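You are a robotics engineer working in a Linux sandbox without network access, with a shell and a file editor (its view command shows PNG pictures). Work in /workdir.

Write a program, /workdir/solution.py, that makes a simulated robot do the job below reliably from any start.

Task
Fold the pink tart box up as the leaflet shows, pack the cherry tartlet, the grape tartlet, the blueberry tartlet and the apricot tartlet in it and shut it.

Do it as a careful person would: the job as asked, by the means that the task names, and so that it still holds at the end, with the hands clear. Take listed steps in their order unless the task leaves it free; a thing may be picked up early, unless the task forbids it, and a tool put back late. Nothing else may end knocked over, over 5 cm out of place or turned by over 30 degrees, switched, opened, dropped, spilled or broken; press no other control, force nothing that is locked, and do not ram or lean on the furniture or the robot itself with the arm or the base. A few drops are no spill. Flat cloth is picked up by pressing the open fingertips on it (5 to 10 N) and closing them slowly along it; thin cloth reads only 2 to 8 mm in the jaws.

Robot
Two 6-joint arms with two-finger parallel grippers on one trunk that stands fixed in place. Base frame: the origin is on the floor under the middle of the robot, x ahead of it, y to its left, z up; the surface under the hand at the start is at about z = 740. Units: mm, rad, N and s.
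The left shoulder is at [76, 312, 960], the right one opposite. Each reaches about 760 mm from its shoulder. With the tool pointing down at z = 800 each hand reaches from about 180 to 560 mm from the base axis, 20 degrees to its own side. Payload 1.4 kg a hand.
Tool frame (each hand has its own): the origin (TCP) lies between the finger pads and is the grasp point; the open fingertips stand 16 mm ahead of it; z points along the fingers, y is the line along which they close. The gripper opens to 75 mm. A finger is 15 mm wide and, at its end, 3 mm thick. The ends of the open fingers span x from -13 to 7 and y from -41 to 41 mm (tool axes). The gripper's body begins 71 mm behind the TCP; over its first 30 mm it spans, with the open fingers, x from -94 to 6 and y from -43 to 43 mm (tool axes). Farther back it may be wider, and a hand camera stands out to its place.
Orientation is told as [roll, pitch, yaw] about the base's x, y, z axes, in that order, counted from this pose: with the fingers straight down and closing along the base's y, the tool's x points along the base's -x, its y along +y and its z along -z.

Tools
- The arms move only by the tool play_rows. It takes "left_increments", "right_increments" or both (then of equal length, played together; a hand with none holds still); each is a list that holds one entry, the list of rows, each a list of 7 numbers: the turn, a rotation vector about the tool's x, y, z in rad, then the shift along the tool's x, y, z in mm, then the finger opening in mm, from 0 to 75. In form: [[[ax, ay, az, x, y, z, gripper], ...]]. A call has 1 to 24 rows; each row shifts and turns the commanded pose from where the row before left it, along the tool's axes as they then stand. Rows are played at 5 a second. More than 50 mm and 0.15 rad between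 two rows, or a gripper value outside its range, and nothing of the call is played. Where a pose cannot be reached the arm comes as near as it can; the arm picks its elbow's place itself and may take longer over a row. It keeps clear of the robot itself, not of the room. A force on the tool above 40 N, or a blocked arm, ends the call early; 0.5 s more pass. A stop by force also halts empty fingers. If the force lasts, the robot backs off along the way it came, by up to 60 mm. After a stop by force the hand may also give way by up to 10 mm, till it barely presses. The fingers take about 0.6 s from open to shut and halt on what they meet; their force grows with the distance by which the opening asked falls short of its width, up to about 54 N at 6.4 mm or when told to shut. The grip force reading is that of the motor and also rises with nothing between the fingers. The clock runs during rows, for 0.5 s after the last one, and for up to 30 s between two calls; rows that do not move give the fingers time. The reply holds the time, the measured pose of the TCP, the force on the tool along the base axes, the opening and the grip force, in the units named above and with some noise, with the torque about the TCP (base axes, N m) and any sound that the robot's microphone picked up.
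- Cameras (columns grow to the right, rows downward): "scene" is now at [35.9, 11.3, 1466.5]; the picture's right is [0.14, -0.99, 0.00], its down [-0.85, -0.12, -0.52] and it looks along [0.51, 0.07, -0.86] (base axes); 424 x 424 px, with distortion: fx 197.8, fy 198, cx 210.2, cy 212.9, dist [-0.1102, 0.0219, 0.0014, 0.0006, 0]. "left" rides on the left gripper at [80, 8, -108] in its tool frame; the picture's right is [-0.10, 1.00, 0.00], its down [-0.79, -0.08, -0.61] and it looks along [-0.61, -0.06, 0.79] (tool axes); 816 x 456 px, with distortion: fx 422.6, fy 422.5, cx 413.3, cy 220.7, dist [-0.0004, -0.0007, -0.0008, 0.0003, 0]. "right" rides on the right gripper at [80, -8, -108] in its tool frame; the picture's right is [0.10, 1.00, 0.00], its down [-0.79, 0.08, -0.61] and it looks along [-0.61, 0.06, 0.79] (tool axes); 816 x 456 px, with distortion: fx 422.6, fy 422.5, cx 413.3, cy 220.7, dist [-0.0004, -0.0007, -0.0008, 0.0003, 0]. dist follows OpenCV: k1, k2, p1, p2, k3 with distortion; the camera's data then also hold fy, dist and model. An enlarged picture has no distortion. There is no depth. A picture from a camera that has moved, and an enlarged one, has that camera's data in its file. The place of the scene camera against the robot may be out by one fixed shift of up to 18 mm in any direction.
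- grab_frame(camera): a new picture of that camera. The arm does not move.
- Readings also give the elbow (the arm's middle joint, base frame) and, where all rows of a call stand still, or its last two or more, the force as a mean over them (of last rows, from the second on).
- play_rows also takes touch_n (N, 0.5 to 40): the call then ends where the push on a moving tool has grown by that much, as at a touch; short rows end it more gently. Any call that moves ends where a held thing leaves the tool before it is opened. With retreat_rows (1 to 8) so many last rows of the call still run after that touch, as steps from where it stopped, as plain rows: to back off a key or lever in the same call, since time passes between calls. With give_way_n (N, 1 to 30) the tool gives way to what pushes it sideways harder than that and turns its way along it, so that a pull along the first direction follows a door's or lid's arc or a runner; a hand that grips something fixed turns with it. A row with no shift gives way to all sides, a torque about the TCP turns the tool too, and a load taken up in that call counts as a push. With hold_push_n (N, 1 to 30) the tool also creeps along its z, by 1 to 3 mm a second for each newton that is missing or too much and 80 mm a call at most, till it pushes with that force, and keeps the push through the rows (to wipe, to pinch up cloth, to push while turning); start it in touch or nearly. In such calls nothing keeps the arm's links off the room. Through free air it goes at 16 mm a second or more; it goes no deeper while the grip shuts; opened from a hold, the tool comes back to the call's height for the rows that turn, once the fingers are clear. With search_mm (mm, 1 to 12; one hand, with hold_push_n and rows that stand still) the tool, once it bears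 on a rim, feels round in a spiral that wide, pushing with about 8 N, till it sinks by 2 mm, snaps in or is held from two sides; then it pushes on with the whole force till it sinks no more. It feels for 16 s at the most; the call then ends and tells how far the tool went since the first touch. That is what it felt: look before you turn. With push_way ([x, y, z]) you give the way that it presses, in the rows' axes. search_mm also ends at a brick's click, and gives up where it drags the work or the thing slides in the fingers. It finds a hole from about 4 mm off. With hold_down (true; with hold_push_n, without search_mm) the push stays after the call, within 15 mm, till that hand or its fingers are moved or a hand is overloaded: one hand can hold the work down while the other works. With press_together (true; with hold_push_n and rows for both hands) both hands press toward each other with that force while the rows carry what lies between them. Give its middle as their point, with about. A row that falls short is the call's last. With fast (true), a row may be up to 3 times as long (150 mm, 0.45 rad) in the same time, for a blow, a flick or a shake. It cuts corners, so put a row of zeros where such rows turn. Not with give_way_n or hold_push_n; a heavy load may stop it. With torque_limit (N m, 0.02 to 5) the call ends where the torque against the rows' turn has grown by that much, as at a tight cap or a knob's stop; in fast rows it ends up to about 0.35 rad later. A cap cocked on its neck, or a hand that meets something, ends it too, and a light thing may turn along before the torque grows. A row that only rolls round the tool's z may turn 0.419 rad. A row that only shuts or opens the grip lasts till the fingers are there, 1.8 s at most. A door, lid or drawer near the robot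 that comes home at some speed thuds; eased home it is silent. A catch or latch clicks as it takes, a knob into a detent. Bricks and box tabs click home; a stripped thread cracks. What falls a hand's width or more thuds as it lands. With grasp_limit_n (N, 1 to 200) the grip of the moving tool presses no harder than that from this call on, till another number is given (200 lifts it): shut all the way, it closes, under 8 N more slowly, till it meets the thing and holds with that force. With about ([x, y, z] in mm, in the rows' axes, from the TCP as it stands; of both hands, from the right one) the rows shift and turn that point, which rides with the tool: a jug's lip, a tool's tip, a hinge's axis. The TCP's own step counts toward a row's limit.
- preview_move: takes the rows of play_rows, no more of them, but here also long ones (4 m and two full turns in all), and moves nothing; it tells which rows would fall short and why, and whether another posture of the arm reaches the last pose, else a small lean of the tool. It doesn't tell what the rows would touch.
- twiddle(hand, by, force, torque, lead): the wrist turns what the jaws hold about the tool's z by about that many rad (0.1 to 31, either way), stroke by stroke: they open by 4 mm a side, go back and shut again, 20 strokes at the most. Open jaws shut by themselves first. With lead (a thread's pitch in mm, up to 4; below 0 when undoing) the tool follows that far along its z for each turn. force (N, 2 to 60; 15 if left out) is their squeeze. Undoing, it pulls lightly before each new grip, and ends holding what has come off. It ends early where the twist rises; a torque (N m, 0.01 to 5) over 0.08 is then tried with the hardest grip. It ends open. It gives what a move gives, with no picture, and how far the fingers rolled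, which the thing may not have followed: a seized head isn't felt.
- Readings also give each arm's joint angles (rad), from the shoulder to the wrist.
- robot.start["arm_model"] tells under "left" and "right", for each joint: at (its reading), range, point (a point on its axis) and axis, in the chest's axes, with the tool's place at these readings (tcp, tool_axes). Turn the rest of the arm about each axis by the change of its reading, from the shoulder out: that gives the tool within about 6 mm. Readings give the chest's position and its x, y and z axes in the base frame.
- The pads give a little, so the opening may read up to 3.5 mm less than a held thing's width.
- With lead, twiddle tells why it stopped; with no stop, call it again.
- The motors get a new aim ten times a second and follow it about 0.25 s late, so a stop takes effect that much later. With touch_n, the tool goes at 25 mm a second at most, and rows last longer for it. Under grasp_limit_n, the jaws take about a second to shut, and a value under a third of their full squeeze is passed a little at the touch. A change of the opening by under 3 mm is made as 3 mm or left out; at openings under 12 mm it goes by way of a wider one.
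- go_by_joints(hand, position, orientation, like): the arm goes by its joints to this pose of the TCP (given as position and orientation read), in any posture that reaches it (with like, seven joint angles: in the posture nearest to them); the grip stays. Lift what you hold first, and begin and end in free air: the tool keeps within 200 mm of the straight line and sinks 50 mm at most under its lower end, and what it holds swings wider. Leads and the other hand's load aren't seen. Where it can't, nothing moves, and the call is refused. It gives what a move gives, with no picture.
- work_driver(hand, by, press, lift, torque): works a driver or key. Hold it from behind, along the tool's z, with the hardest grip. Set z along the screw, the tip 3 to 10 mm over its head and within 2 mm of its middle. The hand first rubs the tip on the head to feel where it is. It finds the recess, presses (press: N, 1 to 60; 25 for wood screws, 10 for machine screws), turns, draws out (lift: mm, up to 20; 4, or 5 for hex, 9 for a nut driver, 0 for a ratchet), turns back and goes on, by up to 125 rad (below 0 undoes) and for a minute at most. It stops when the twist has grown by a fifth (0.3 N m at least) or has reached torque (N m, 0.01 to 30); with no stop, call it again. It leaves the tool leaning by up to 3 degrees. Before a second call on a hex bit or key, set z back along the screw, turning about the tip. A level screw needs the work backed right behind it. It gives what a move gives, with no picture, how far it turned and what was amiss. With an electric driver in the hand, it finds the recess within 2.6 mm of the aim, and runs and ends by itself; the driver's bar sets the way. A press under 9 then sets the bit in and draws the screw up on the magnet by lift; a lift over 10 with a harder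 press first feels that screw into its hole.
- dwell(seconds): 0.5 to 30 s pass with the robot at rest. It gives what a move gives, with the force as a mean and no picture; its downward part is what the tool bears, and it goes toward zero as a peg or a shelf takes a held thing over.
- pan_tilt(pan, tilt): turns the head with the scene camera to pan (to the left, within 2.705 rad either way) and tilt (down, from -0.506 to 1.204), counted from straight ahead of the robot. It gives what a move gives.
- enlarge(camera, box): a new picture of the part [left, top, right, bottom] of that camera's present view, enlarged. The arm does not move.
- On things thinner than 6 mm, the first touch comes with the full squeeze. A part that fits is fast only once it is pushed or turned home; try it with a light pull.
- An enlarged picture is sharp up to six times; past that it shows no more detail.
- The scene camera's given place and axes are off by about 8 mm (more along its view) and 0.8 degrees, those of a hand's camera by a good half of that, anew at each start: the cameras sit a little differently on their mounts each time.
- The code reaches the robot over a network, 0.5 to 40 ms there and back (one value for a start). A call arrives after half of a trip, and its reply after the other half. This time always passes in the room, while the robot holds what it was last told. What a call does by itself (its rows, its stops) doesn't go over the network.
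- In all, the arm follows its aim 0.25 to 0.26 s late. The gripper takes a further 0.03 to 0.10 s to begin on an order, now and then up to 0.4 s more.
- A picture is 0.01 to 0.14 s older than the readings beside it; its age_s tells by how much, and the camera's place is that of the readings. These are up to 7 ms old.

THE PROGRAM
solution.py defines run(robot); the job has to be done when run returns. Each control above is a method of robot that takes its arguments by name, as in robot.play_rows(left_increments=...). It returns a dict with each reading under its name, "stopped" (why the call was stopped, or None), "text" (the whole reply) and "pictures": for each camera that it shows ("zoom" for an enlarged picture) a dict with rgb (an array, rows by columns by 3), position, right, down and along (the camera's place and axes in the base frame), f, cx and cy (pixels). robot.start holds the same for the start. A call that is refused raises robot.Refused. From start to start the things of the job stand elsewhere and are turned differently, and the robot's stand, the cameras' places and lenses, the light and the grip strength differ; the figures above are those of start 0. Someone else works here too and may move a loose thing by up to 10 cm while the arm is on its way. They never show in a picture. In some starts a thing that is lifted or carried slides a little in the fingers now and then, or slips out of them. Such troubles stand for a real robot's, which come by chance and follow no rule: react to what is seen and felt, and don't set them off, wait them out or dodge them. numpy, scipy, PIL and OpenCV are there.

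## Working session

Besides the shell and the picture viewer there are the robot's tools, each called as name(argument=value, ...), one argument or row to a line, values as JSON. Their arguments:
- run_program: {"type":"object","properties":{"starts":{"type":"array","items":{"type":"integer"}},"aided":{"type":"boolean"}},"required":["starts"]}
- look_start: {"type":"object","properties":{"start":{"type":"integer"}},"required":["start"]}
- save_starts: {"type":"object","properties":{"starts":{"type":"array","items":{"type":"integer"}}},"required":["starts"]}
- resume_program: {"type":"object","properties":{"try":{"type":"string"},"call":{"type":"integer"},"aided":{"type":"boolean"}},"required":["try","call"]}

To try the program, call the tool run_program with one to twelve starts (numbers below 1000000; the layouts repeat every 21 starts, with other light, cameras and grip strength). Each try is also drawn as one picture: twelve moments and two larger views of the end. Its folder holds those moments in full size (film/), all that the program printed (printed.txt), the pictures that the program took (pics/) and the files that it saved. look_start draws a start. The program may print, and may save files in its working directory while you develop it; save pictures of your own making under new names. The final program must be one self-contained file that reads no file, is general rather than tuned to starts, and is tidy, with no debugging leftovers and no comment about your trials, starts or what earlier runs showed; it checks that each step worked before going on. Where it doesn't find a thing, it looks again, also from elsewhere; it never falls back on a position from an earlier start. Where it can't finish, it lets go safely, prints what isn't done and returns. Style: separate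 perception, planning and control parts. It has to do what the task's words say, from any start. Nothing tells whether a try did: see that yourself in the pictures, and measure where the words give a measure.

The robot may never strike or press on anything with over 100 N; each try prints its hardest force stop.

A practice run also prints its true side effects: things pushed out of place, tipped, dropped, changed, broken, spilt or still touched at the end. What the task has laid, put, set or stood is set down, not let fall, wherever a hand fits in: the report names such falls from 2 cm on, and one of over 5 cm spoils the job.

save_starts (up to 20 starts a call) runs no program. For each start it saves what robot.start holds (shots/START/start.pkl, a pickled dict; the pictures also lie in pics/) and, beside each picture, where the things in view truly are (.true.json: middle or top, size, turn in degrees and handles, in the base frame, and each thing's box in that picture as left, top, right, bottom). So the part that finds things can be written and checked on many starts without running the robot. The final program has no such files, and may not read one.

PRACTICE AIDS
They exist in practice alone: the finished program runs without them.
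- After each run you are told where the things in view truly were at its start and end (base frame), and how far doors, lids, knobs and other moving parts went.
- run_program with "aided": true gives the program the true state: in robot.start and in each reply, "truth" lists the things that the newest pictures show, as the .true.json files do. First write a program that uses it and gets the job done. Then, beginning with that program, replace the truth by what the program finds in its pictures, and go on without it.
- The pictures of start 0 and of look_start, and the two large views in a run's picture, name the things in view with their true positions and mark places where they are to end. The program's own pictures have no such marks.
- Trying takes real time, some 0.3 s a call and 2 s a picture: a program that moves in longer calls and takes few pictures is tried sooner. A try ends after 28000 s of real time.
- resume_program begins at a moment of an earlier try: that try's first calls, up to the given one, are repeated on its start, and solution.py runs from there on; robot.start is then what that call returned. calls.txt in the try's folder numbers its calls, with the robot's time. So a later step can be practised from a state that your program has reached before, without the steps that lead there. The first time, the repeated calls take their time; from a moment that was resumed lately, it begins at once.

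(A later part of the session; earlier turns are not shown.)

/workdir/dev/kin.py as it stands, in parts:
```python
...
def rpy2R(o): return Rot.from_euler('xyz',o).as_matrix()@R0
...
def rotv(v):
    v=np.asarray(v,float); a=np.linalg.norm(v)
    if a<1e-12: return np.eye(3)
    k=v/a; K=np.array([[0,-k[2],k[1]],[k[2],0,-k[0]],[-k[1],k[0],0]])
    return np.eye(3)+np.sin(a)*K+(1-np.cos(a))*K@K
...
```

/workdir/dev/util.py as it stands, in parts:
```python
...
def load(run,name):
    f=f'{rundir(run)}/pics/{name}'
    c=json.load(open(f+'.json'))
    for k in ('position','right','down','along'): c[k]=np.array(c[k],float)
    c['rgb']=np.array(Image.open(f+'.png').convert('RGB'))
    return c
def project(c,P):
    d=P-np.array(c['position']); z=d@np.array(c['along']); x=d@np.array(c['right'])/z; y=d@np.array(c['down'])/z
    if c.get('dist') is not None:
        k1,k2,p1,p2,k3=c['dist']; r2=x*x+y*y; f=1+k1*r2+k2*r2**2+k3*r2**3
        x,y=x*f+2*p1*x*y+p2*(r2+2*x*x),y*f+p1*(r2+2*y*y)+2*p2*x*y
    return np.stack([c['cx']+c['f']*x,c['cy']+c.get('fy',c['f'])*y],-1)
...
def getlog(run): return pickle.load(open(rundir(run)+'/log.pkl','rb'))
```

View /workdir/tmp/a.png

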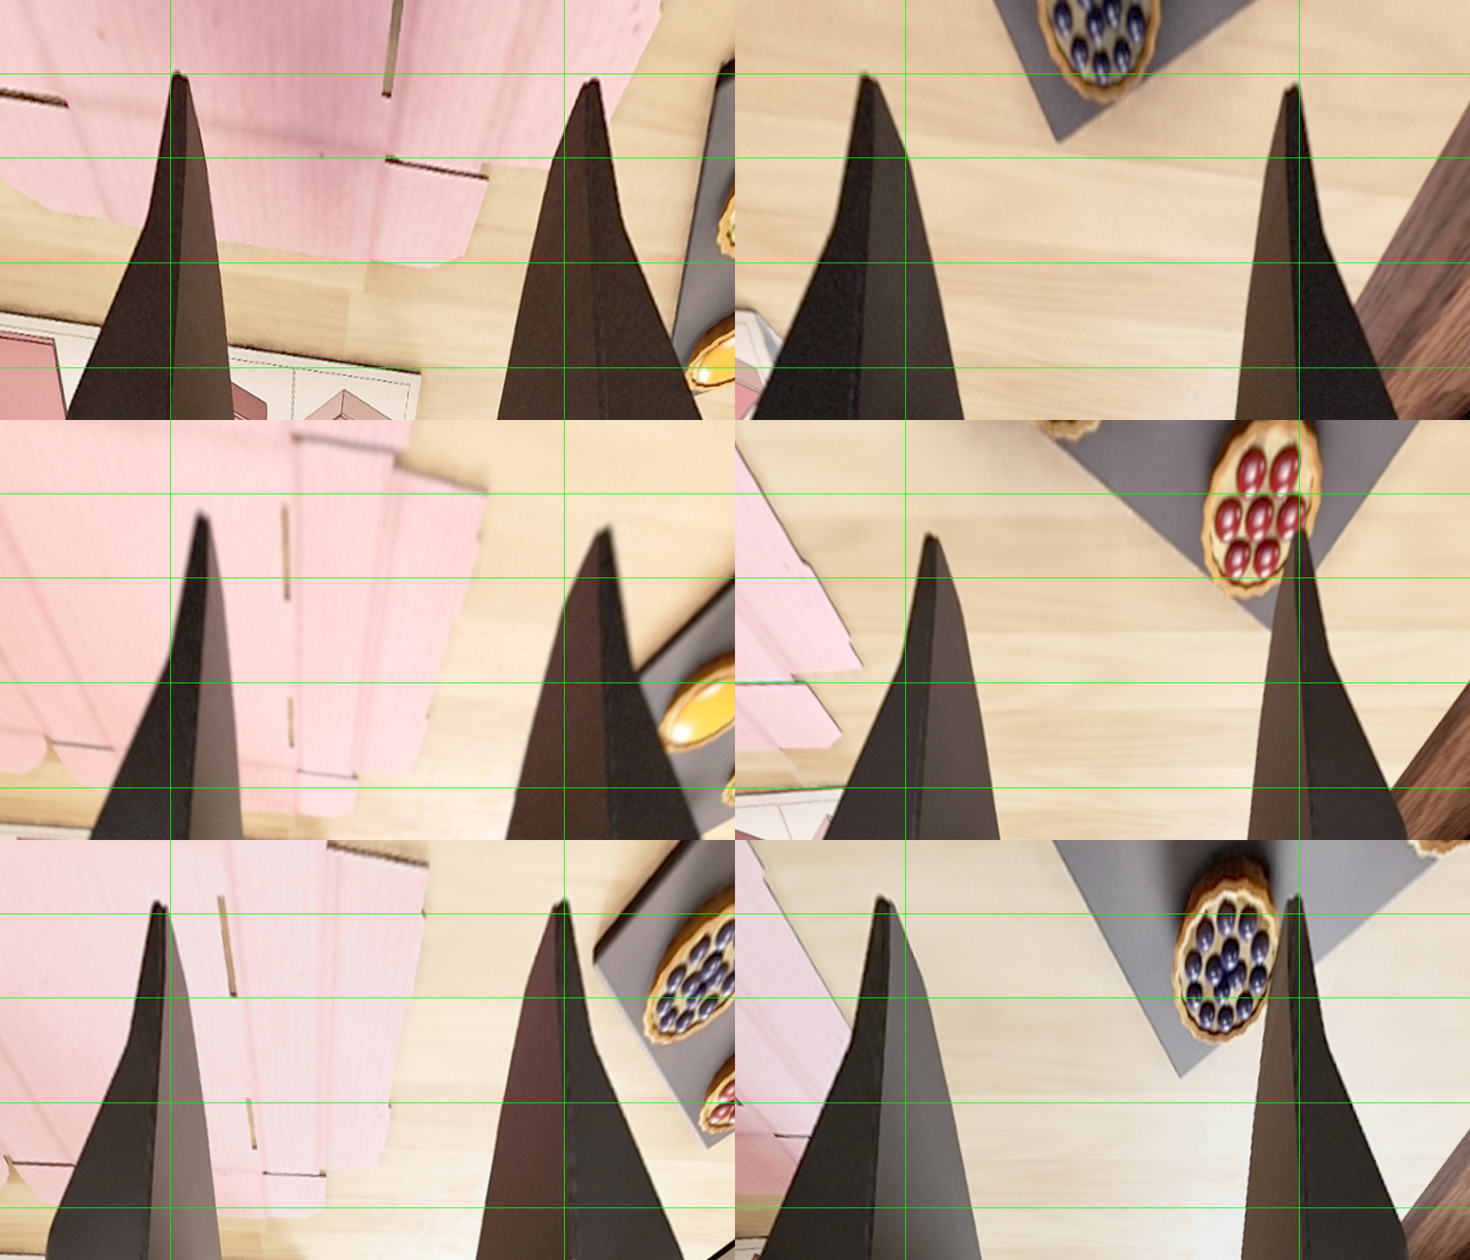

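```bash
cd /workdir/dev; cat > fing.py <<'EOF'
from util import *
from kin import *
from scipy.ndimage import map_coordinates
from scipy.optimize import least_squares
from scipy.sparse import lil_matrix
def template(t,half):
    zt,y0,y1,z1,y2,xa,xb,zb,xc=t
    segs=[((6.5,y0,zt-1),(6.5,y1,z1+1.5),8,1),((6.5,y1+.6,z1-1.5),(6.5,y2,-52),10,1),((6.5,.9,zt),(6.5,2.1,zt),3,1),((xa,0,zt-2),(xb,0,zb+1),5,-1),((xb-1,0,zb-1),(xc,0,-35),8,-1)]
    P=[];T=[];S=[]
    for s in (1,-1):
        for k,(a,b,n,sg) in enumerate(segs):
            a,b=np.array(a),np.array(b)
            for f in np.linspace(0,1,n):
                p=a+f*(b-a); P.append([p[0],s*(p[1]+half),p[2]]); T.append((b-a)*[1,s,1]); S.append([0,0,1] if k==2 else [0,s*sg,0])
    return np.array(P),np.array(T),np.array(S,float)
def cam(c,x):
    d=dict(c); R=rotv(x[3:]); d['position']=c['position']+x[:3]
    for k in ('right','down','along'): d[k]=R@c[k]
    return d
C=[]
for st in range(20):
    d=pickle.load(open(f'/workdir/shots/{st}/start.pkl','rb'))
    for h in ('left','right'):
        c=dict(d['pictures'][h]); p=np.array(d[h+'_position']); R=rpy2R(d[h+'_orientation'])
        c['position']=R.T@(c['position']-p)
        for k in ('right','down','along'): c[k]=R.T@c[k]
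        c['F']=cv2.GaussianBlur(c['rgb'].astype(np.float32).mean(2),(0,0),0.7); c['half']=d[h+'_opening']/2
        if np.median(c['F'][140:200,380:450])>110: C.append(c)
print(len(C))
t=np.array([16,3,6.5,-14,22,-1,-13,2,-45.]); X=np.zeros((len(C),6))
for rg in (30,20,12,6,3,3,2):
    M=[]
    for c,x in zip(C,X):
        P,T,S=template(t,c['half']); cc=cam(c,x); u=project(cc,P); tt=project(cc,P+T*.01)-u; tt/=np.linalg.norm(tt,axis=1)[:,None]
        n=project(cc,P+S)-u; n-=tt*(n*tt).sum(1)[:,None]; n/=np.linalg.norm(n,axis=1)[:,None]
        s=np.arange(-rg-1.5,rg+1.6,.5); U=u[:,None]+n[:,None]*s[:,None]; pr=map_coordinates(c['F'],[U[...,1],U[...,0]],order=1)
        g=pr[:,4:]-pr[:,:-4]; k=np.clip(g.argmax(1),1,g.shape[1]-2); i=np.arange(len(k)); a,b,d=g[i,k-1],g[i,k],g[i,k+1]
        off=s[2:-2][k]+0.5*np.clip(0.5*(a-d)/np.minimum(a-2*b+d,-1e-6),-1,1)
        M.append((u+n*off[:,None],n,b>20))
    def res(c,m,t,x): return ((project(cam(c,x),template(t,c['half'])[0])-m[0])*m[1]).sum(1)*m[2]
    sig=np.array([3,3,3,.006,.006,.006])
    for it in range(4):
        n=9+6*len(C); H=np.zeros((n,n)); g=np.zeros(n); allr=[]
        for i,(c,m) in enumerate(zip(C,M)):
            r=res(c,m,t,X[i]); J=np.zeros((len(r),15)); allr.append(r[m[2]])
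            for k in range(9): J[:,k]=(res(c,m,t+np.eye(9)[k]*.01,X[i])-r)/.01
            for k in range(6): J[:,9+k]=(res(c,m,t,X[i]+np.eye(6)[k]*sig*.01)-r)/.01/sig[k]
            w=1/(1+(r/max(.5,rg/5))**2)/0.5; ix=np.r_[0:9,9+6*i:15+6*i]
            H[np.ix_(ix,ix)]+=J.T@(J*w[:,None]); g[ix]+=J.T@(r*w)
            H[ix[9:],ix[9:]]+=1/sig**2; g[ix[9:]]+=X[i]/sig**2
        H[:9,:9]+=np.eye(9)*(1e4 if rg>12 else .01)
        dx=-np.linalg.solve(H,g); t+=dx[:9]; X+=dx[9:].reshape(-1,6)
    print(rg,np.round(t,2),np.median(np.abs(np.concatenate(allr))).round(2),X.mean(0),X.std(0))
print(np.round([np.median(np.abs(r)) for r in allr],2))
print(np.round(np.median([res(c,m,t,x) for c,m,x in zip(C,M,X)],0),1))
L=getlog('007_start6'); last=None
for n,k,e,_ in L[:24]:
    if n=='play_rows': last=e
    if n=='grab_frame':
        c=e['cams']['right']; p=np.array(last['right_position']); R=rpy2R(last['right_orientation']); print(np.round(R.T@(c['position']-p),2),np.round(R.T@c['along'],4))
EOF
python3 fing.py
```

```text
30
30 [ 15.78   3.06   7.14 -13.83  21.93  -1.04 -13.11   2.12 -44.96] 0.81 [-3.556 -0.009 -4.429 -0.001  0.039  0.001] [3.655 2.501 3.904 0.01  0.007 0.016]
20 [ 15.69   3.12   7.35 -13.75  21.94  -1.09 -13.19   2.2  -44.88] 0.45 [-3.243  0.312 -4.785  0.001  0.038  0.002] [3.606 3.458 4.087 0.006 0.006 0.007]
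12 [ 13.29   2.23   6.21 -11.5   23.02  -9.19 -17.27   2.5  -42.15] 0.18 [-0.844 -0.018 -0.262 -0.     0.002 -0.   ] [3.74  3.235 4.022 0.006 0.005 0.005]
6 [ 13.73   2.22   6.17 -11.12  23.15  -9.39 -18.43   0.8  -42.32] 0.15 [-0.777 -0.05  -0.02  -0.001  0.001 -0.   ] [3.734 3.14  4.032 0.006 0.005 0.004]
3 [ 14.06   2.31   6.3  -10.93  23.42  -8.89 -18.82  -0.11 -42.23] 0.14 [-0.509 -0.038 -0.029 -0.001  0.001 -0.   ] [3.76  3.074 4.039 0.006 0.005 0.004]
3 [ 14.12   2.32   6.32 -10.88  23.45  -8.85 -19.09  -0.53 -42.25] 0.13 [-0.483 -0.022 -0.004 -0.001  0.001 -0.   ] [3.764 3.075 4.032 0.006 0.005 0.004]
2 [ 14.26   2.36   6.37 -10.78  23.56  -8.68 -19.25  -0.89 -42.23] 0.13 [-0.381 -0.03  -0.007 -0.001  0.001 -0.   ] [3.759 3.068 4.022 0.006 0.005 0.003]
[0.16 0.13 0.09 0.14 0.15 0.09 0.13 0.13 0.16 0.09 0.12 0.17 0.09 0.17 0.15 0.12 0.12 0.11 0.11 0.14 0.13 0.15 0.08 0.14 0.12 0.17 0.12 0.1  0.12 0.12]
[ 0.1  0.   0.   0.1  0.1  0.   0.1  0.1 -0.1  0.1  0.   0.  -0.  -0.  -0.  -0.  -0.  -0.1 -0.1 -0.3  0.4  0.1  0.   0.  -0.   0.1 -0.   0.  -0.   0.   0.   0.   0.
  0.  -0.  -0.  -0.  -0.  -0.1 -0.  -0.  -0.  -0.2  0.1  0.1  0.  -0.  -0.  -0.  -0.   0.2  0.  -0.1 -0.2  0.3 -0.1 -0.1 -0.2 -0.2 -0.1 -0.2 -0.   0.1  0.2  0.3  0.4
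  0.5  0. ]
[  80.78   -7.72 -107.94] [-0.61   0.061  0.79 ]
[  80.87   -7.75 -108.  ] [-0.608  0.061  0.792]
[  80.58   -7.96 -107.57] [-0.609  0.06   0.791]
[  80.5    -8.84 -107.8 ] [-0.61  0.06  0.79]
[  79.78   -9.01 -108.2 ] [-0.607  0.061  0.792]
[  80.89   -7.82 -107.92] [-0.609  0.061  0.791]
[  80.25   -7.93 -108.25] [-0.609  0.06   0.791]
```

```bash
mkdir -p /workdir/src; cd /workdir/src; cat > a_geometry.py <<'EOF'
"""Fold the pink tart box, pack the four tartlets in it and shut it.

Units are mm, rad, N and s.  Box axes: x across the box (away from the robot), y towards its
front wall, z up from the table.  Panels are described as they lie in the flat blank.
"""
import cv2
import numpy as np
from scipy.ndimage import map_coordinates
from scipy.spatial.transform import Rotation

# ======================================================================================
# Geometry
# ======================================================================================

TABLE = 740.0
EX, EY, EZ = np.eye(3)
HANDS = ("left", "right")
POINTING_DOWN = np.diag([-1.0, 1.0, -1.0])


class Failed(Exception):
    """A step could not be done."""


def vec(*values):
    return np.array(values, float)


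def unit(v):
    v = np.asarray(v, float)
    return v / np.maximum(np.linalg.norm(v, axis=-1, keepdims=True), 1e-12)


def cross(a, b):
    return a[..., [1, 2, 0]] * b[..., [2, 0, 1]] - a[..., [2, 0, 1]] * b[..., [1, 2, 0]]


def turn(v):
    """Rotation matrix of a rotation vector."""
    return cv2.Rodrigues(np.asarray(v, float))[0]


def turn_of(matrix):
    """Rotation vector of a rotation matrix."""
    return Rotation.from_matrix(matrix).as_rotvec()


def pose(rotation=np.eye(3), position=(0, 0, 0)):
    matrix = np.eye(4)
    matrix[:3, :3], matrix[:3, 3] = rotation, position
    return matrix


def turn_about(point, v):
    rotation = turn(v)
    return pose(rotation, point - rotation @ point)


def apply(matrix, points):
    return np.asarray(points, float) @ matrix[:3, :3].T + matrix[:3, 3]


def axes(z, x):
    """Rotation with the given z axis and its x axis as near to x as can be."""
    z = unit(z)
    x = unit(np.asarray(x, float) - z * np.dot(x, z))
    return np.stack([x, cross(z, x), z], 1)


def blend(a, b, share):
    """The pose that lies that share of the way from a to b."""
    rotation = a[:3, :3] @ turn(share * turn_of(a[:3, :3].T @ b[:3, :3]))
    return pose(rotation, a[:3, 3] + share * (b[:3, 3] - a[:3, 3]))


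def hinge_twist(point, axis):
    """Motion (shift of the origin, turn) made by a unit turn about an axis through a point."""
    return np.concatenate([cross(point, axis), axis], -1)


def rigid_twists(point, frame=np.eye(3)):
    """Six twists: shifts along the frame's axes, then turns about them through the point."""
    return np.vstack([np.hstack([frame.T, np.zeros((3, 3))]), hinge_twist(point[None], frame.T)])


# ======================================================================================
# The box
# ======================================================================================

CARD = 3.0
HALF_WIDTH, HALF_LENGTH, HEIGHT = 81.5, 86.5, 49.0


class Panel:
    """One stiff piece of the blank.  Its outline starts and ends on the crease it hangs from."""

    def __init__(self, name, parent, pivot, axis, outline, creases=()):
        self.name, self.parent = name, parent
        self.pivot, self.axis = vec(*pivot, CARD / 2), vec(*axis, 0)
        self.outline = np.array(outline, float)
        self.cuts = [(a, b) for i, (a, b) in enumerate(zip(self.outline, self.outline[1:])) if i not in creases]
        hull = cv2.convexHull(self.outline.astype(np.float32))[:, 0].astype(float)
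        self.middle = hull.mean(0)
        normals = unit(np.roll(hull, -1, 0) - hull)[:, ::-1] * [1, -1]
        self.normals = normals * np.sign(((hull - self.middle) * normals).sum(1))[:, None]
        self.limits = (hull * self.normals).sum(1)

    def outside(self, points):
        """How far points of the blank's plane lie outside the panel (below 0 within it)."""
        return (points[..., :2] @ self.normals.T - self.limits).max(-1)


def make_panels():
    def mirrored(half):
        return half + [(-x, y) for x, y in half[::-1]]

    panels = [
        Panel("base", None, (0, 0), (0, 0), mirrored([(81.5, -86.5), (81.5, 86.5)]), range(3)),
        Panel("front", "base", (0, 86.5), (1, 0), mirrored([(81.5, 86.5), (82.9, 92), (82.9, 136.8)]), [0, 2, 4]),
        Panel("rim", "front", (0, 135.5), (1, 0), mirrored([(78.3, 135.5), (78.3, 142.5)]), range(3)),
        Panel("inner", "rim", (0, 142.5), (1, 0),
              mirrored([(78.3, 142.5), (75.8, 189.8), (62, 189.8), (60.5, 192.7), (29, 192.7), (27.5, 189.8)])),
        Panel("back", "base", (0, -86.5), (-1, 0), mirrored([(81.7, -86.5), (81.7, -135.5)]), [1]),
        Panel("lid", "back", (0, -135.5), (-1, 0), mirrored([(77.7, -135.5), (77.7, -298.5)]), range(3)),
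        Panel("flap", "lid", (0, -298.5), (-1, 0), mirrored([(72, -298.5), (61, -340)]))]
    for side, s in (("far", 1), ("near", -1)):
        def placed(points):
            return [(s * x, y) for x, y in points]

        panels += [
            Panel(f"{side} side", "base", (s * 81.5, 0), (0, -s),
                  placed([(81.5, 84), (130.3, 84), (130.3, -84), (81.5, -84)]), [0, 2]),
            Panel(f"{side} front ear", f"{side} side", (0, 83.5), (1, 0),
                  placed([(84.6, 83.5), (84.6, 143.6), (118, 143.6), (128.4, 123.6), (128.4, 83.5)])),
            Panel(f"{side} back ear", f"{side} side", (0, -83.5), (-1, 0),
                  placed([(85, -83.5), (85, -139.4), (119, -139.4), (128.7, -119.5), (128.7, -83.5)])),
            Panel(f"{side} wing", "lid", (s * 77, 0), (0, -s),
                  placed([(77.7, -142), (85, -144), (93, -150.5), (101, -159), (109, -171), (118.3, -186.5),
                          (118.3, -276.3), (77.7, -291.5)]))]
    return {panel.name: panel for panel in panels}


PANELS = make_panels()
HINGES = [name for name in PANELS if name != "base"]
SLOTS = [np.array([(s * 26.3, 78), (s * 63.2, 78), (s * 63.2, 82.7), (s * 26.3, 82.7), (s * 26.3, 78)]) for s in (1, -1)]


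def lineage(name):
    """The hinges that move a panel."""
    return [] if name == "base" else lineage(PANELS[name].parent) + [name]


def fold(base, angles):
    """For each panel the pose that takes it from the flat blank to where it is."""
    poses = {"base": base}
    for name in HINGES:
        panel = PANELS[name]
        poses[name] = poses[panel.parent] @ turn_about(panel.pivot, panel.axis * angles.get(name, 0.0))
    return poses


# ======================================================================================
# The arms
# ======================================================================================

TIP = vec(3, 0, 15)


class Chain:
    """Kinematics of one arm.  Poses are those of the TCP."""

    USED = [0, 1, 3, 4, 5, 6]

    def __init__(self, start, hand):
        model = start["arm_model"][hand]
        chest = vec(*start["chest position"])
        self.zero = vec(*model["at"])[self.USED]
        self.low, self.high = np.array(model["range"])[self.USED].T
        self.points = np.array(model["point"])[self.USED] + chest
        self.axes = unit(np.array(model["axis"])[self.USED])
        self.tool = pose(axes(model["tool_axes"][2], model["tool_axes"][0]), model["tcp"] + chest)

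    def links(self, q):
        """The tool's pose, and a point and the direction of each joint's axis."""
        moved, points, directions = np.eye(4), np.empty((6, 3)), np.empty((6, 3))
        for j in range(6):
            points[j], directions[j] = apply(moved, self.points[j]), moved[:3, :3] @ self.axes[j]
            moved = moved @ turn_about(self.points[j], self.axes[j] * (q[j] - self.zero[j]))
        return moved @ self.tool, points, directions

    def forward(self, q):
        return self.links(q)[0]

    def solve(self, goal, q):
        """Joint angles near q for a pose, and what is left of the miss (about mm)."""
        q = np.array(q, float)
        for _ in range(40):
            tool, points, directions = self.links(q)
            miss = np.r_[(goal[:3, 3] - tool[:3, 3]) / 200, turn_of(goal[:3, :3] @ tool[:3, :3].T)]
            if np.abs(miss).max() < 5e-5:
                break
            jacobian = np.vstack([cross(directions, tool[:3, 3] - points).T / 200, directions.T])
            step = np.linalg.solve(jacobian.T @ jacobian + 1e-4 * np.eye(6), jacobian.T @ miss)
            q = q + step * min(1.0, 0.4 / np.abs(step).max())
        return q, 200 * np.linalg.norm(miss)

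    def guess(self, goal):
        """A posture from which solve finds the usual, elbow-up solution."""
        dx, dy = goal[:2, 3] - self.points[0, :2]
        return vec(np.arctan2(dy, dx) * self.axes[0, 2], 0.8, 1.3, 0.6, 1.57, 0.0)

    def margin(self, q):
        """How far the nearest joint is from its end."""
        return min((q - self.low).min(), (self.high - q).min())

    def torques(self, q, force):
        """Joint torques (N m) that make the fingertips push with a force."""
        tool, points, directions = self.links(q)
        return cross(directions, apply(tool, TIP) - points) @ force / 1000
EOF
cat > b_perception.py <<'EOF'


# ======================================================================================
# Perception
# ======================================================================================

class Camera:
    """A picture with its lens.  The pose's axes are right, down and along."""

    def __init__(self, picture):
        self.rgb = np.asarray(picture["rgb"])
        self.focal = vec(picture["f"], picture.get("fy") or picture["f"])
        self.centre = vec(picture["cx"], picture["cy"])
        dist = picture.get("dist")
        self.dist = np.zeros(5) if dist is None else vec(*dist)
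        self.given = pose(axes(picture["along"], picture["right"]), picture["position"])
        self.pose = self.given

    def project(self, points):
        local = (points - self.pose[:3, 3]) @ self.pose[:3, :3]
        depth = np.maximum(local[..., 2], 1.0)
        x, y = local[..., 0] / depth, local[..., 1] / depth
        k1, k2, p1, p2, k3 = self.dist
        r2 = np.minimum(x * x + y * y, 4.0)
        gain = 1 + r2 * (k1 + r2 * (k2 + r2 * k3))
        bent = np.stack([x * gain + 2 * p1 * x * y + p2 * (r2 + 2 * x * x),
                         y * gain + p1 * (r2 + 2 * y * y) + 2 * p2 * x * y], -1)
        return bent * self.focal + self.centre

    def slopes(self, points):
        """Pixels per mm of each point's motion along x, y and z."""
        at = self.project(points)
        return np.stack([self.project(points + 0.1 * axis) - at for axis in np.eye(3)], -1) / 0.1

    def shows(self, pixels, border=3):
        height, width = self.rgb.shape[:2]
        return ((pixels > border) & (pixels < vec(width, height) - 1 - border)).all(-1)


def sample(image, pixels, order=1):
    return map_coordinates(image, [pixels[..., 1], pixels[..., 0]], order=order, mode="nearest")


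def image_normals(slopes, tangents, outward):
    along = unit(np.einsum("nij,nj->ni", slopes, tangents))
    normals = along[:, ::-1] * [1, -1]
    return normals * np.sign((normals * np.einsum("nij,nj->ni", slopes, outward)).sum(1))[:, None]


def find_drops(image, pixels, normals, reach, blocked=None):
    """Along each normal, within its reach: where the image falls most steeply, and by how much."""
    steps = np.arange(-np.ceil(reach.max()) - 1.5, np.ceil(reach.max()) + 1.6, 0.5)
    lines = pixels[:, None] + normals[:, None] * steps[:, None]
    beside = 1.5 * normals[:, None, ::-1] * [1, -1]
    profile = (sample(image, lines - beside) + sample(image, lines) + sample(image, lines + beside)) / 3
    drops, steps = profile[:, :-4] - profile[:, 4:], steps[2:-2]
    if blocked is not None:
        drops = drops * (1 - sample(blocked, lines[:, 2:-2], 0))
    favour = np.clip(1 - 0.5 * (steps / (reach[:, None] + 0.5)) ** 2, 0, 1) * (np.abs(steps) <= reach[:, None])
    best = np.clip((drops * favour).argmax(1), 1, len(steps) - 2)
    before, peak, after = (drops[np.arange(len(best)), best + k] for k in (-1, 0, 1))
    shift = np.clip(0.5 * (before - after) / np.minimum(before - 2 * peak + after, -1e-6), -1, 1)
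    return steps[best] + 0.5 * shift, np.where(peak >= np.maximum(before, after), peak, 0.0)


def points_along(a, b, spacing, inset=1.5):
    length = np.linalg.norm(b - a)
    count = int((length - 2 * inset) / spacing + 0.6)
    shares = (inset + (np.arange(count) + 0.5) / max(count, 1) * (length - 2 * inset)) / length
    return a + shares[:, None] * (b - a)


def make_edge_points():
    """Points on the blank's cut edges and creases: place, direction, outward normal, panel, edge, kind."""
    rows = []

    def add(name, a, b, outward, crease):
        for point in points_along(a, b, 5.0):
            rows.append((*point, CARD / 2, *unit(b - a), 0, *outward, 0, list(PANELS).index(name), add.edge, crease))
        add.edge += 1

    add.edge = 0
    for panel in PANELS.values():
        for a, b in panel.cuts:
            normal = unit(b - a)[::-1] * [1, -1]
            add(panel.name, a, b, normal * np.sign(normal @ (a - panel.middle)), 0)
        if panel.parent:
            a, b = (vec(*p, 0) - panel.pivot for p in panel.outline[[0, -1]])
            a, b = (panel.pivot[:2] + panel.axis[:2] * (p @ panel.axis) for p in (a, b))
            normal = panel.axis[1::-1] * [1, -1]
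            add(panel.name, a, b, normal * np.sign(normal @ (a - panel.middle)), 1)
    for slot in SLOTS:
        for a, b in zip(slot, slot[1:]):
            add("base", a, b, unit(slot[:4].mean(0) - (a + b) / 2), 0)
    rows = np.array(rows)
    return rows[:, :3], rows[:, 3:6], rows[:, 6:9], rows[:, 9].astype(int), rows[:, 10].astype(int), rows[:, 11] > 0


EDGE_AT, EDGE_ALONG, EDGE_OUT, EDGE_PANEL, EDGE_ID, EDGE_IS_CREASE = make_edge_points()
MOVED_BY = np.array([[hinge in lineage(name) for hinge in HINGES] for name in PANELS])
PARENT_OF = np.array([list(PANELS).index(panel.parent or "base") for panel in PANELS.values()])


def panels_hit(poses, eye, points):
    """For each panel and sight line: how far behind the point the line meets the panel (nan: not at all)."""
    behind = np.full((len(PANELS), len(points)), np.nan)
    for i, (name, panel) in enumerate(PANELS.items()):
        rotation, origin = poses[name][:3, :3], poses[name][:3, 3]
        start, ends = (eye - origin) @ rotation, (points - origin) @ rotation
        ways = unit(ends - start)
        travel = (CARD / 2 - start[2]) / np.where(np.abs(ways[:, 2]) < 1e-6, 1e-6, ways[:, 2])
        hit = (panel.outside(start + ways * travel[:, None]) < 0) & (travel > 0)
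        behind[i, hit] = (travel - np.linalg.norm(ends - start, axis=1))[hit]
    return behind


def visible_edges(poses, eye):
    """The box's edge points that an eye sees with card on their inner side and something else outside."""
    placed = np.array(list(poses.values()))
    rotations = placed[EDGE_PANEL, :3, :3]
    points = np.einsum("nij,nj->ni", rotations, EDGE_AT) + placed[EDGE_PANEL, :3, 3]
    along, outward = (np.einsum("nij,nj->ni", rotations, v) for v in (EDGE_ALONG, EDGE_OUT))
    view = unit(eye - points)
    facing = (rotations[:, :, 2] * view).sum(1)
    cut_shows = ((outward * view).sum(1) > 0.15) & ~EDGE_IS_CREASE
    across = unit(cross(along, view))
    across *= np.sign((across * outward).sum(1))[:, None]
    parent_inward = np.einsum("nij,nj->ni", placed[PARENT_OF[EDGE_PANEL], :3, :3], EDGE_OUT)
    on_skyline = (parent_inward * across).sum(1) < 0.05
    points = points + CARD / 2 * np.where(EDGE_IS_CREASE[:, None], across, np.sign(facing)[:, None] * rotations[:, :, 2])
    own = np.arange(len(PANELS))[:, None] == EDGE_PANEL
    before = np.where(own, np.nan, panels_hit(poses, eye, points - 1.5 * across))
    beyond = np.where(own, np.nan, panels_hit(poses, eye, points + 2.0 * across))
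    hidden = (before < -2.5).any(0) | (beyond < -2.5).any(0)
    against_card = (beyond > -2.5).any(0)
    usable = (np.abs(facing) > 0.2) & ~hidden & (cut_shows | ~against_card) & (on_skyline | ~EDGE_IS_CREASE)
    return np.flatnonzero(usable), points[usable], along[usable], across[usable]


def finger_edges(opening):
    """Points, directions and outward normals of the fingers' outline as their own camera sees it."""
    pieces = [((6.5, 2.36, 13.3), (6.5, 6.37, -9.3), 8, EY), ((6.5, 6.97, -12.3), (6.5, 23.56, -52), 10, EY),
              ((6.5, 0.9, 14.26), (6.5, 2.1, 14.26), 3, EZ)]
    if opening > 50:
        pieces += [((-8.68, 0, 12.26), (-19.25, 0, 0.1), 5, -EY), ((-20.25, 0, -1.9), (-42.23, 0, -35), 8, -EY)]
    rows = [np.r_[(point + EY * opening / 2) * side, np.subtract(b, a) * side, outward * side]
            for side in (vec(1, 1, 1), vec(1, -1, 1)) for a, b, count, outward in pieces
            for point in np.linspace(a, b, count)]
    return np.split(np.array(rows), 3, axis=1)


def card_brightness(rgb):
    """An image in which the pink card is brighter than the table, its own cut edges and the robot."""
    rgb = rgb.astype(np.float32)
    return cv2.GaussianBlur(rgb[..., 2] - 0.45 * rgb[..., 1], (0, 0), 0.8)


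def robot_shapes(tool, joints, opening):
    """Convex pieces that enclose one arm, as (corners, padding)."""
    def block(xs, ys, zs):
        return apply(tool, [(x, y, z) for x in xs for y in ys for z in zs])

    shapes = [(block((-94, 6), (-48, 48), (-101, -60)), 3), (apply(tool, [(-44, 0, -95), (-44, 0, -175)]), 35),
              (apply(tool, [(-20, 0, -125), (80, 0, -120)]), 14), (apply(tool, [(80, 0, -110)]), 24),
              (joints[4:6], 50), (joints[3:5], 55), (joints[2:4], 50), (joints[1:3], 55)]
    for s in (1, -1):
        finger = [(7, 0, 15), (-8, 0, 15), (7, 3, 15), (-8, 3, 15), (7, 0, -62), (7, 27, -62), (-70, 0, -62), (-70, 27, -62)]
        shapes.append((apply(tool, (finger + EY * opening / 2) * [1, s, 1]), 2))
    return shapes


def paint_shapes(camera, shapes):
    mask = np.zeros(camera.rgb.shape[:2], np.uint8)
    for corners, padding in shapes:
        cloud = (corners[:, None] + padding * np.vstack([np.eye(3), -np.eye(3), unit(np.indices((2, 2, 2)).reshape(3, -1).T - 0.5)])).reshape(-1, 3)
        depth = (cloud - camera.pose[:3, 3]) @ camera.pose[:3, 2]
        if (depth > 15).sum() >= 3:
            pixels = np.clip(camera.project(cloud[depth > 15]), -8000, 8000).astype(np.int32)
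            cv2.fillConvexPoly(mask, cv2.convexHull(pixels), 1)
    return mask


class Tracker:
    """Kalman filter over the arms' and cameras' errors and the box's place and crease angles."""

    def __init__(self, chains):
        self.chains = chains
        spreads = {"head": [12] * 3 + [0.012] * 3, "box": [20, 20, 0.1, 0.0005, 0.0005, 0.05], "creases": [0.002] * len(HINGES)}
        for hand in HANDS:
            spreads.update({(hand, "joints"): [0.03] * 6, (hand, "wobble"): WOBBLE,
                            (hand, "base"): [8, 8, 5, 0.015, 0.015, 0.002], (hand, "mount"): [4] * 3 + [0.007] * 3})
        ends = np.cumsum([len(spread) for spread in spreads.values()])
        self.part = {key: np.arange(end - len(spread), end) for (key, spread), end in zip(spreads.items(), ends)}
        self.cov = np.diag(np.concatenate(list(spreads.values())) ** 2)
        self.x = np.zeros(len(self.cov))
        self.x[self.part["box"][2]] = TABLE
        self.seen_at = {hand: np.zeros(6) for hand in HANDS}

    def get(self, *key):
        return self.x[self.part[key if len(key) > 1 else key[0]]]

    # ---- what is believed ----

    def box(self):
        values = self.get("box")
        return pose(turn(EZ * values[5]) @ turn([*values[3:5], 0]), values[:3])

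    def angles(self):
        return dict(zip(HINGES, self.get("creases")))

    def panels(self):
        return fold(self.box(), self.angles())

    def arm_errors(self, hand, q):
        """The arm's true base pose, and what to add to its joint readings near posture q."""
        base = self.get(hand, "base")
        lasting = np.exp(-np.linalg.norm(q - self.seen_at[hand]) / WOBBLE_REACH)
        return (pose(position=base[:3]) @ turn_about(self.chains[hand].points[0], base[3:]),
                self.get(hand, "joints") + lasting * self.get(hand, "wobble"))

    def links(self, hand, q):
        base, offsets = self.arm_errors(hand, q)
        tool, points, directions = self.chains[hand].links(q + offsets)
        return base @ tool, apply(base, points), directions @ base[:3, :3].T

    def solve(self, hand, goal, near):
        """Joint readings at which the tool truly stands at a pose, and the miss."""
        base, offsets = self.arm_errors(hand, near)
        q, miss = self.chains[hand].solve(np.linalg.inv(base) @ goal, near + offsets)
        return q - self.arm_errors(hand, q - offsets)[1], miss

    def mount(self, hand):
        s = 1 if hand == "left" else -1
        error = self.get(hand, "mount")
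        return pose(turn(error[3:]) @ axes((-0.609, -0.06 * s, 0.791), (-0.097 * s, 0.995, 0)), vec(80, 8 * s, -108) + error[:3])

    def place(self, camera, source, q=None):
        """Set a camera's pose to the believed one; return the filter's entries that move it, and their twists."""
        if source == "head":
            error = self.get("head")
            camera.pose = pose(position=error[:3]) @ turn_about(camera.given[:3, 3], error[3:]) @ camera.given
            return self.part["head"], rigid_twists(camera.pose[:3, 3])
        tool, points, directions = self.links(source, q)
        camera.pose = tool @ self.mount(source)
        joints = hinge_twist(points, directions)
        return (np.concatenate([self.part[source, key] for key in ("joints", "wobble", "base", "mount")]),
                np.vstack([joints, joints, rigid_twists(points[0]), rigid_twists(camera.pose[:3, 3], tool[:3, :3])]))

    # ---- what has been done ----

    def reset(self, index, value, spread):
        self.x[index] = value
        self.cov[index, :] = self.cov[:, index] = 0
        self.cov[index, index] = np.square(spread)

    def expect(self, crease, angle, spread):
        self.reset(self.part["creases"][HINGES.index(crease)], angle, spread)

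    def box_may_move(self, shift, twist, by=(0, 0, 0)):
        index = self.part["box"][[0, 1, 5]]
        self.x[index] += by
        self.cov[index, index] += np.square([shift, shift, twist])

    def arm_moved(self, hand, q):
        lasting = np.exp(-np.linalg.norm(q - self.seen_at[hand]) / WOBBLE_REACH) * 0.9
        index = self.part[hand, "wobble"]
        self.x[index] *= lasting
        self.cov[index, :] *= lasting
        self.cov[:, index] *= lasting
        self.cov[index, index] += (1 - lasting ** 2) * WOBBLE ** 2
        self.seen_at[hand] = q.copy()

    # ---- what is seen ----

    def update(self, measure, reaches):
        """Iterated, robust update.  measure(reach, cov) gives rows of (jacobian, miss, spread, weight)."""
        prior, information = self.x.copy(), np.linalg.inv(self.cov)
        total = information
        for reach in reaches:
            jacobian, miss, spread, weight = measure(reach)
            step = np.zeros_like(prior)
            for scale in (max(1.0, reach / 2), max(1.0, reach / 4), max(1.0, reach / 8)):
                left = (miss - jacobian @ step) / spread
                weights = weight / (spread * scale) ** 2 / (1 + (left / (1.5 * scale)) ** 2) ** 2
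                total = information + jacobian.T @ (jacobian * weights[:, None])
                step = np.linalg.solve(total, jacobian.T @ (weights * miss) - information @ (self.x - prior))
            self.x = self.x + step
        self.cov = np.linalg.inv(total)
        self.cov = (self.cov + self.cov.T) / 2
        return np.abs(miss - jacobian @ step) < 2.5 * spread

    def see_fingers(self, camera, hand, opening):
        """Find how the hand's camera sits from the outline of its own fingers."""
        darkness = -cv2.GaussianBlur(camera.rgb.astype(np.float32).mean(2), (0, 0), 0.7)
        points, along, outward = finger_edges(opening)

        def measure(reach):
            camera.pose = self.mount(hand)
            slopes = camera.slopes(points)
            normals = image_normals(slopes, along, outward)
            miss, drop = find_drops(darkness, camera.project(points), normals, np.full(len(points), reach))
            pull = np.einsum("ni,nij->nj", normals, slopes)
            jacobian = np.zeros((len(points), len(self.x)))
            jacobian[:, self.part[hand, "mount"]] = -np.hstack([pull, cross(points, pull)]) @ rigid_twists(camera.pose[:3, 3]).T
            return jacobian, miss, np.full(len(points), 0.5), 0.5 * (drop > 15)

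        return self.update(measure, (35, 25, 15, 8, 4, 2, 2)).mean()

    def see_box(self, camera, source, q, shapes):
        """Fit the box's edges in a picture.  Returns the share of the edge points in view that were found."""
        if source != "head":
            self.arm_moved(source, q)
        self.place(camera, source, q)
        image = card_brightness(camera.rgb)
        blocked = paint_shapes(camera, shapes)
        doubt = self.cov.copy()
        last = {}

        def measure(reach):
            entries, twists = self.place(camera, source, q)
            poses = self.panels()
            index, points, along, outward = visible_edges(poses, camera.pose[:3, 3])
            pixels = camera.project(points)
            depth = (points - camera.pose[:3, 3]) @ camera.pose[:3, 2]
            keep = camera.shows(pixels) & (depth > 30) & (sample(blocked, pixels, 0) == 0)
            index, points, along, outward, pixels, depth = (v[keep] for v in (index, points, along, outward, pixels, depth))
            jacobian = np.zeros((len(index), len(self.x)))
            if len(index) == 0:
                last.update(index=index, found=np.zeros(0, bool), pixels=pixels, normals=pixels, miss=depth)
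                return jacobian, depth, depth, depth
            slopes = camera.slopes(points)
            normals = image_normals(slopes, along, outward)
            pull = np.einsum("ni,nij->nj", normals, slopes)
            lines = np.hstack([pull, cross(points, pull)])
            creases = np.array([hinge_twist(apply(poses[name], PANELS[name].pivot), poses[name][:3, :3] @ PANELS[name].axis)
                                for name in HINGES])
            jacobian[:, entries] = -lines @ twists.T
            jacobian[:, self.part["box"]] = lines @ rigid_twists(poses["base"][:3, 3]).T
            jacobian[:, self.part["creases"]] = lines @ creases.T * MOVED_BY[EDGE_PANEL[index]]
            spread = np.hypot(0.4, np.where(EDGE_IS_CREASE[index], 0.6, 0.25) * camera.focal[0] / depth)
            unsure = np.sqrt(np.einsum("ni,ij,nj->n", jacobian, doubt, jacobian))
            miss, drop = find_drops(image, pixels, normals, np.minimum(3 * unsure + 3 * spread, reach + spread), blocked)
            found = drop > 6
            crowd = np.bincount(EDGE_ID[index], found)[EDGE_ID[index]]
            last.update(index=index, found=found, pixels=pixels, normals=normals, miss=miss)
            return jacobian, miss, spread, found / (1 + crowd / 4)

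        fits = self.update(measure, (45, 30, 20, 12, 7, 4, 2, 2)) & last["found"]
        self.place(camera, source, q)
        self.last_fit = dict(last, fits=fits)
        return fits.sum() / max(len(fits), 1), fits.sum()


WOBBLE = vec(0.0015, 0.0015, 0.002, 0.003, 0.003, 0.003)
WOBBLE_REACH = 0.8
EOF
cat > c_control.py <<'EOF'


# ======================================================================================
# Control
# ======================================================================================

STIFFNESS = vec(80, 80, 80, 10, 10, 10)
BACKLASH = vec(0.0033, 0.0012, 0.0005, 0.0015, 0.0024, 0.0022)
ROW_TIME = 0.2


class Step:
    """A waypoint: the tool's true pose, the opening, the force to push with, and the speed (mm/s) to get there."""

    def __init__(self, tool, opening=None, push=(0, 0, 0), speed=100.0, rows=1):
        self.tool, self.opening, self.push, self.speed, self.rows = tool, opening, vec(*push), speed, rows


class Arm:
    """What is known of one arm: its readings, its commanded posture and its joints' friction."""

    def __init__(self, start, hand):
        self.hand, self.chain = hand, Chain(start, hand)
        self.ahead = vec(0.005, 0.019, 0.008, 0.012, 0.0145, 0.012)
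        self.astern = -vec(0.005, 0.025, 0.018, 0.014, 0.0145, 0.012)
        self.command = self.chain.zero.copy()
        self.lead, self.push = np.zeros(6), np.zeros(3)
        self.read(start)
        self.goal, self.grip = self.q.copy(), min(75.0, self.opening)

    def read(self, reply):
        rotation = Rotation.from_euler("xyz", reply[f"{self.hand}_orientation"]).as_matrix() @ POINTING_DOWN
        rough = vec(*reply[f"{self.hand}_joint angles"])[Chain.USED]
        self.motors = self.chain.solve(pose(rotation, reply[f"{self.hand}_position"]), rough)[0]
        self.strain = self.command - self.motors
        self.q = self.motors - BACKLASH * self.leaning(self.strain)
        self.opening = reply[f"{self.hand}_opening"]
        self.force = vec(*reply[f"{self.hand}_contact_force"])

    def leaning(self, strain):
        return np.clip((2 * strain - self.ahead - self.astern) / (0.7 * (self.ahead - self.astern)), -1, 1)

    def command_for(self, goal, push):
        """The posture to command so that the arm, trailing by its friction, comes to the goal and pushes."""
        self.lead = np.clip(self.lead + 6 * (goal - self.goal), self.astern, self.ahead)
        self.goal, self.push = goal, push
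        return goal + self.lead + BACKLASH * self.leaning(self.lead) + self.chain.torques(goal, push) / STIFFNESS

    def learn_friction(self, moved):
        """After a move in free air, in which each joint last went by moved."""
        for bound, going in ((self.ahead, moved > 0.008), (self.astern, moved < -0.008)):
            going &= np.abs(self.strain - bound) < 0.015
            bound[going] += 0.2 * (self.strain - bound)[going]
        self.ahead, self.astern = np.maximum(self.ahead, 0.002), np.minimum(self.astern, -0.002)

    def rows_to(self, command, opening, pieces):
        """Rows for play_rows that take the commanded pose to that of the given posture."""
        before, after, rows = self.chain.forward(self.command), self.chain.forward(command), []
        rotation = turn_of(before[:3, :3].T @ after[:3, :3]) / pieces
        shift = (after[:3, 3] - before[:3, 3]) / pieces
        for k in range(pieces):
            rows.append([*rotation.tolist(), *(shift @ before[:3, :3] @ turn(k * rotation)).tolist(), float(opening)])
        self.command, self.grip = command, opening
        return rows

    def pieces_to(self, command):
        step = np.linalg.inv(self.chain.forward(self.command)) @ self.chain.forward(command)
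        return int(max(np.linalg.norm(step[:3, 3]) / 48, np.linalg.norm(turn_of(step[:3, :3])) / 0.145)) + 1


class Motion:
    """Moves both arms through true poses."""

    def __init__(self, robot):
        self.robot = robot
        self.arms = {hand: Arm(robot.start, hand) for hand in HANDS}
        self.tracker = Tracker({hand: arm.chain for hand, arm in self.arms.items()})

    def call(self, control, **arguments):
        reply = getattr(self.robot, control)(**arguments)
        for arm in self.arms.values():
            arm.read(reply)
        return reply

    def tool(self, hand):
        """Where the tool truly is."""
        return self.tracker.links(hand, self.arms[hand].q)[0]

    def aim(self, hand):
        """Where the tool was last sent."""
        return self.tracker.links(hand, self.arms[hand].goal)[0]

    def posture(self, hand, tool, near=None):
        """Joint angles for a true pose, or None where the arm cannot get there."""
        chain = self.arms[hand].chain
        q, miss = self.tracker.solve(hand, tool, chain.guess(tool) if near is None else near)
        if near is None:
            q, miss = self.tracker.solve(hand, tool, (q + np.pi) % (2 * np.pi) - np.pi)
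        return q if miss < 1 and chain.margin(q) > 0.04 else None

    def jump(self, hand, q):
        """Go to a posture by the robot's own planner, which also makes the commanded pose known."""
        arm = self.arms[hand]
        goal = arm.chain.forward(q)
        arm.command = q.copy()
        self.call("go_by_joints", hand=hand, position=goal[:3, 3].tolist(), like=np.insert(q, 2, 0).tolist(),
                  orientation=Rotation.from_matrix(goal[:3, :3] @ POINTING_DOWN).as_euler("xyz").tolist())
        arm.goal, arm.lead, arm.push = arm.q.copy(), arm.strain.copy(), np.zeros(3)

    def track_of(self, hand, steps):
        """Posture, push and opening for each row of straight moves through the steps."""
        arm = self.arms[hand]
        q, push, opening, tool, track = arm.goal, arm.push, arm.grip, self.aim(hand), []
        for step in steps:
            way = max(np.linalg.norm(apply(step.tool, TIP) - apply(tool, TIP)),
                      180 * np.linalg.norm(turn_of(tool[:3, :3].T @ step.tool[:3, :3])))
            count = max(step.rows, int(np.ceil(way / (step.speed * ROW_TIME) - 0.2)))
            opening = opening if step.opening is None else step.opening
            for share in np.arange(1, count + 1) / count:
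                q = self.posture(hand, blend(tool @ pose(position=TIP), step.tool @ pose(position=TIP), share) @ pose(position=-TIP), q)
                if q is None:
                    raise Failed(f"the {hand} arm cannot reach {np.round(step.tool[:3, 3])}")
                track.append((q, push + share * (step.push - push), opening))
            tool, push = step.tool, step.push
        return track

    def swing_of(self, hand, q, opening=None):
        """The track of a move by the joints, easing off at its end."""
        arm = self.arms[hand]
        way = np.linalg.norm(arm.chain.forward(q)[:3, 3] - arm.chain.forward(arm.goal)[:3, 3])
        count = int(max(way / 32, np.abs(q - arm.goal).max() / 0.11)) + 2
        shares = 1 - (1 - np.arange(1, count + 1) / count) ** 1.3
        return [(arm.goal + share * (q - arm.goal), np.zeros(3), arm.grip if opening is None else opening) for share in shares]

    def play(self, tracks, free=False, **options):
        """Play the hands' tracks together.  free tells that they touch nothing."""
        length = max(len(track) for track in tracks.values())
        rows = {hand: [] for hand in tracks}
        moved = {hand: np.zeros(6) for hand in tracks}
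        commands = []
        for k in range(length):
            due = {}
            for hand, track in tracks.items():
                arm = self.arms[hand]
                q, push, opening = track[min(k, len(track) - 1)]
                if k < len(track):
                    moved[hand] = q - arm.goal
                due[hand] = np.clip(arm.command_for(q, push), arm.chain.low + 0.02, arm.chain.high - 0.02), opening
            pieces = max(self.arms[hand].pieces_to(due[hand][0]) for hand in due)
            for hand in due:
                rows[hand] += self.arms[hand].rows_to(*due[hand], pieces)
            commands += [{hand: due[hand][0] for hand in due}] * pieces
        for first in range(0, len(commands), 24):
            reply = self.call("play_rows", **{f"{hand}_increments": [rows[hand][first:first + 24]] for hand in rows}, **options)
            short = [f"{key}: {reply[key]}" for key in reply if "as far as the arm can" in key]
            if reply["stopped"] or short:
                raise Failed(f"a move was cut short ({reply['stopped'] or short[0]})")
        if free:
            for hand in tracks:
                self.arms[hand].learn_friction(moved[hand])

    def move(self, hand, *steps, **options):
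        self.play({hand: self.track_of(hand, steps)}, **options)

    def settle(self, hand, tool, within=1.2, tries=4):
        """In free air: bring the fingertips to within that distance of where the pose has them."""
        arm = self.arms[hand]
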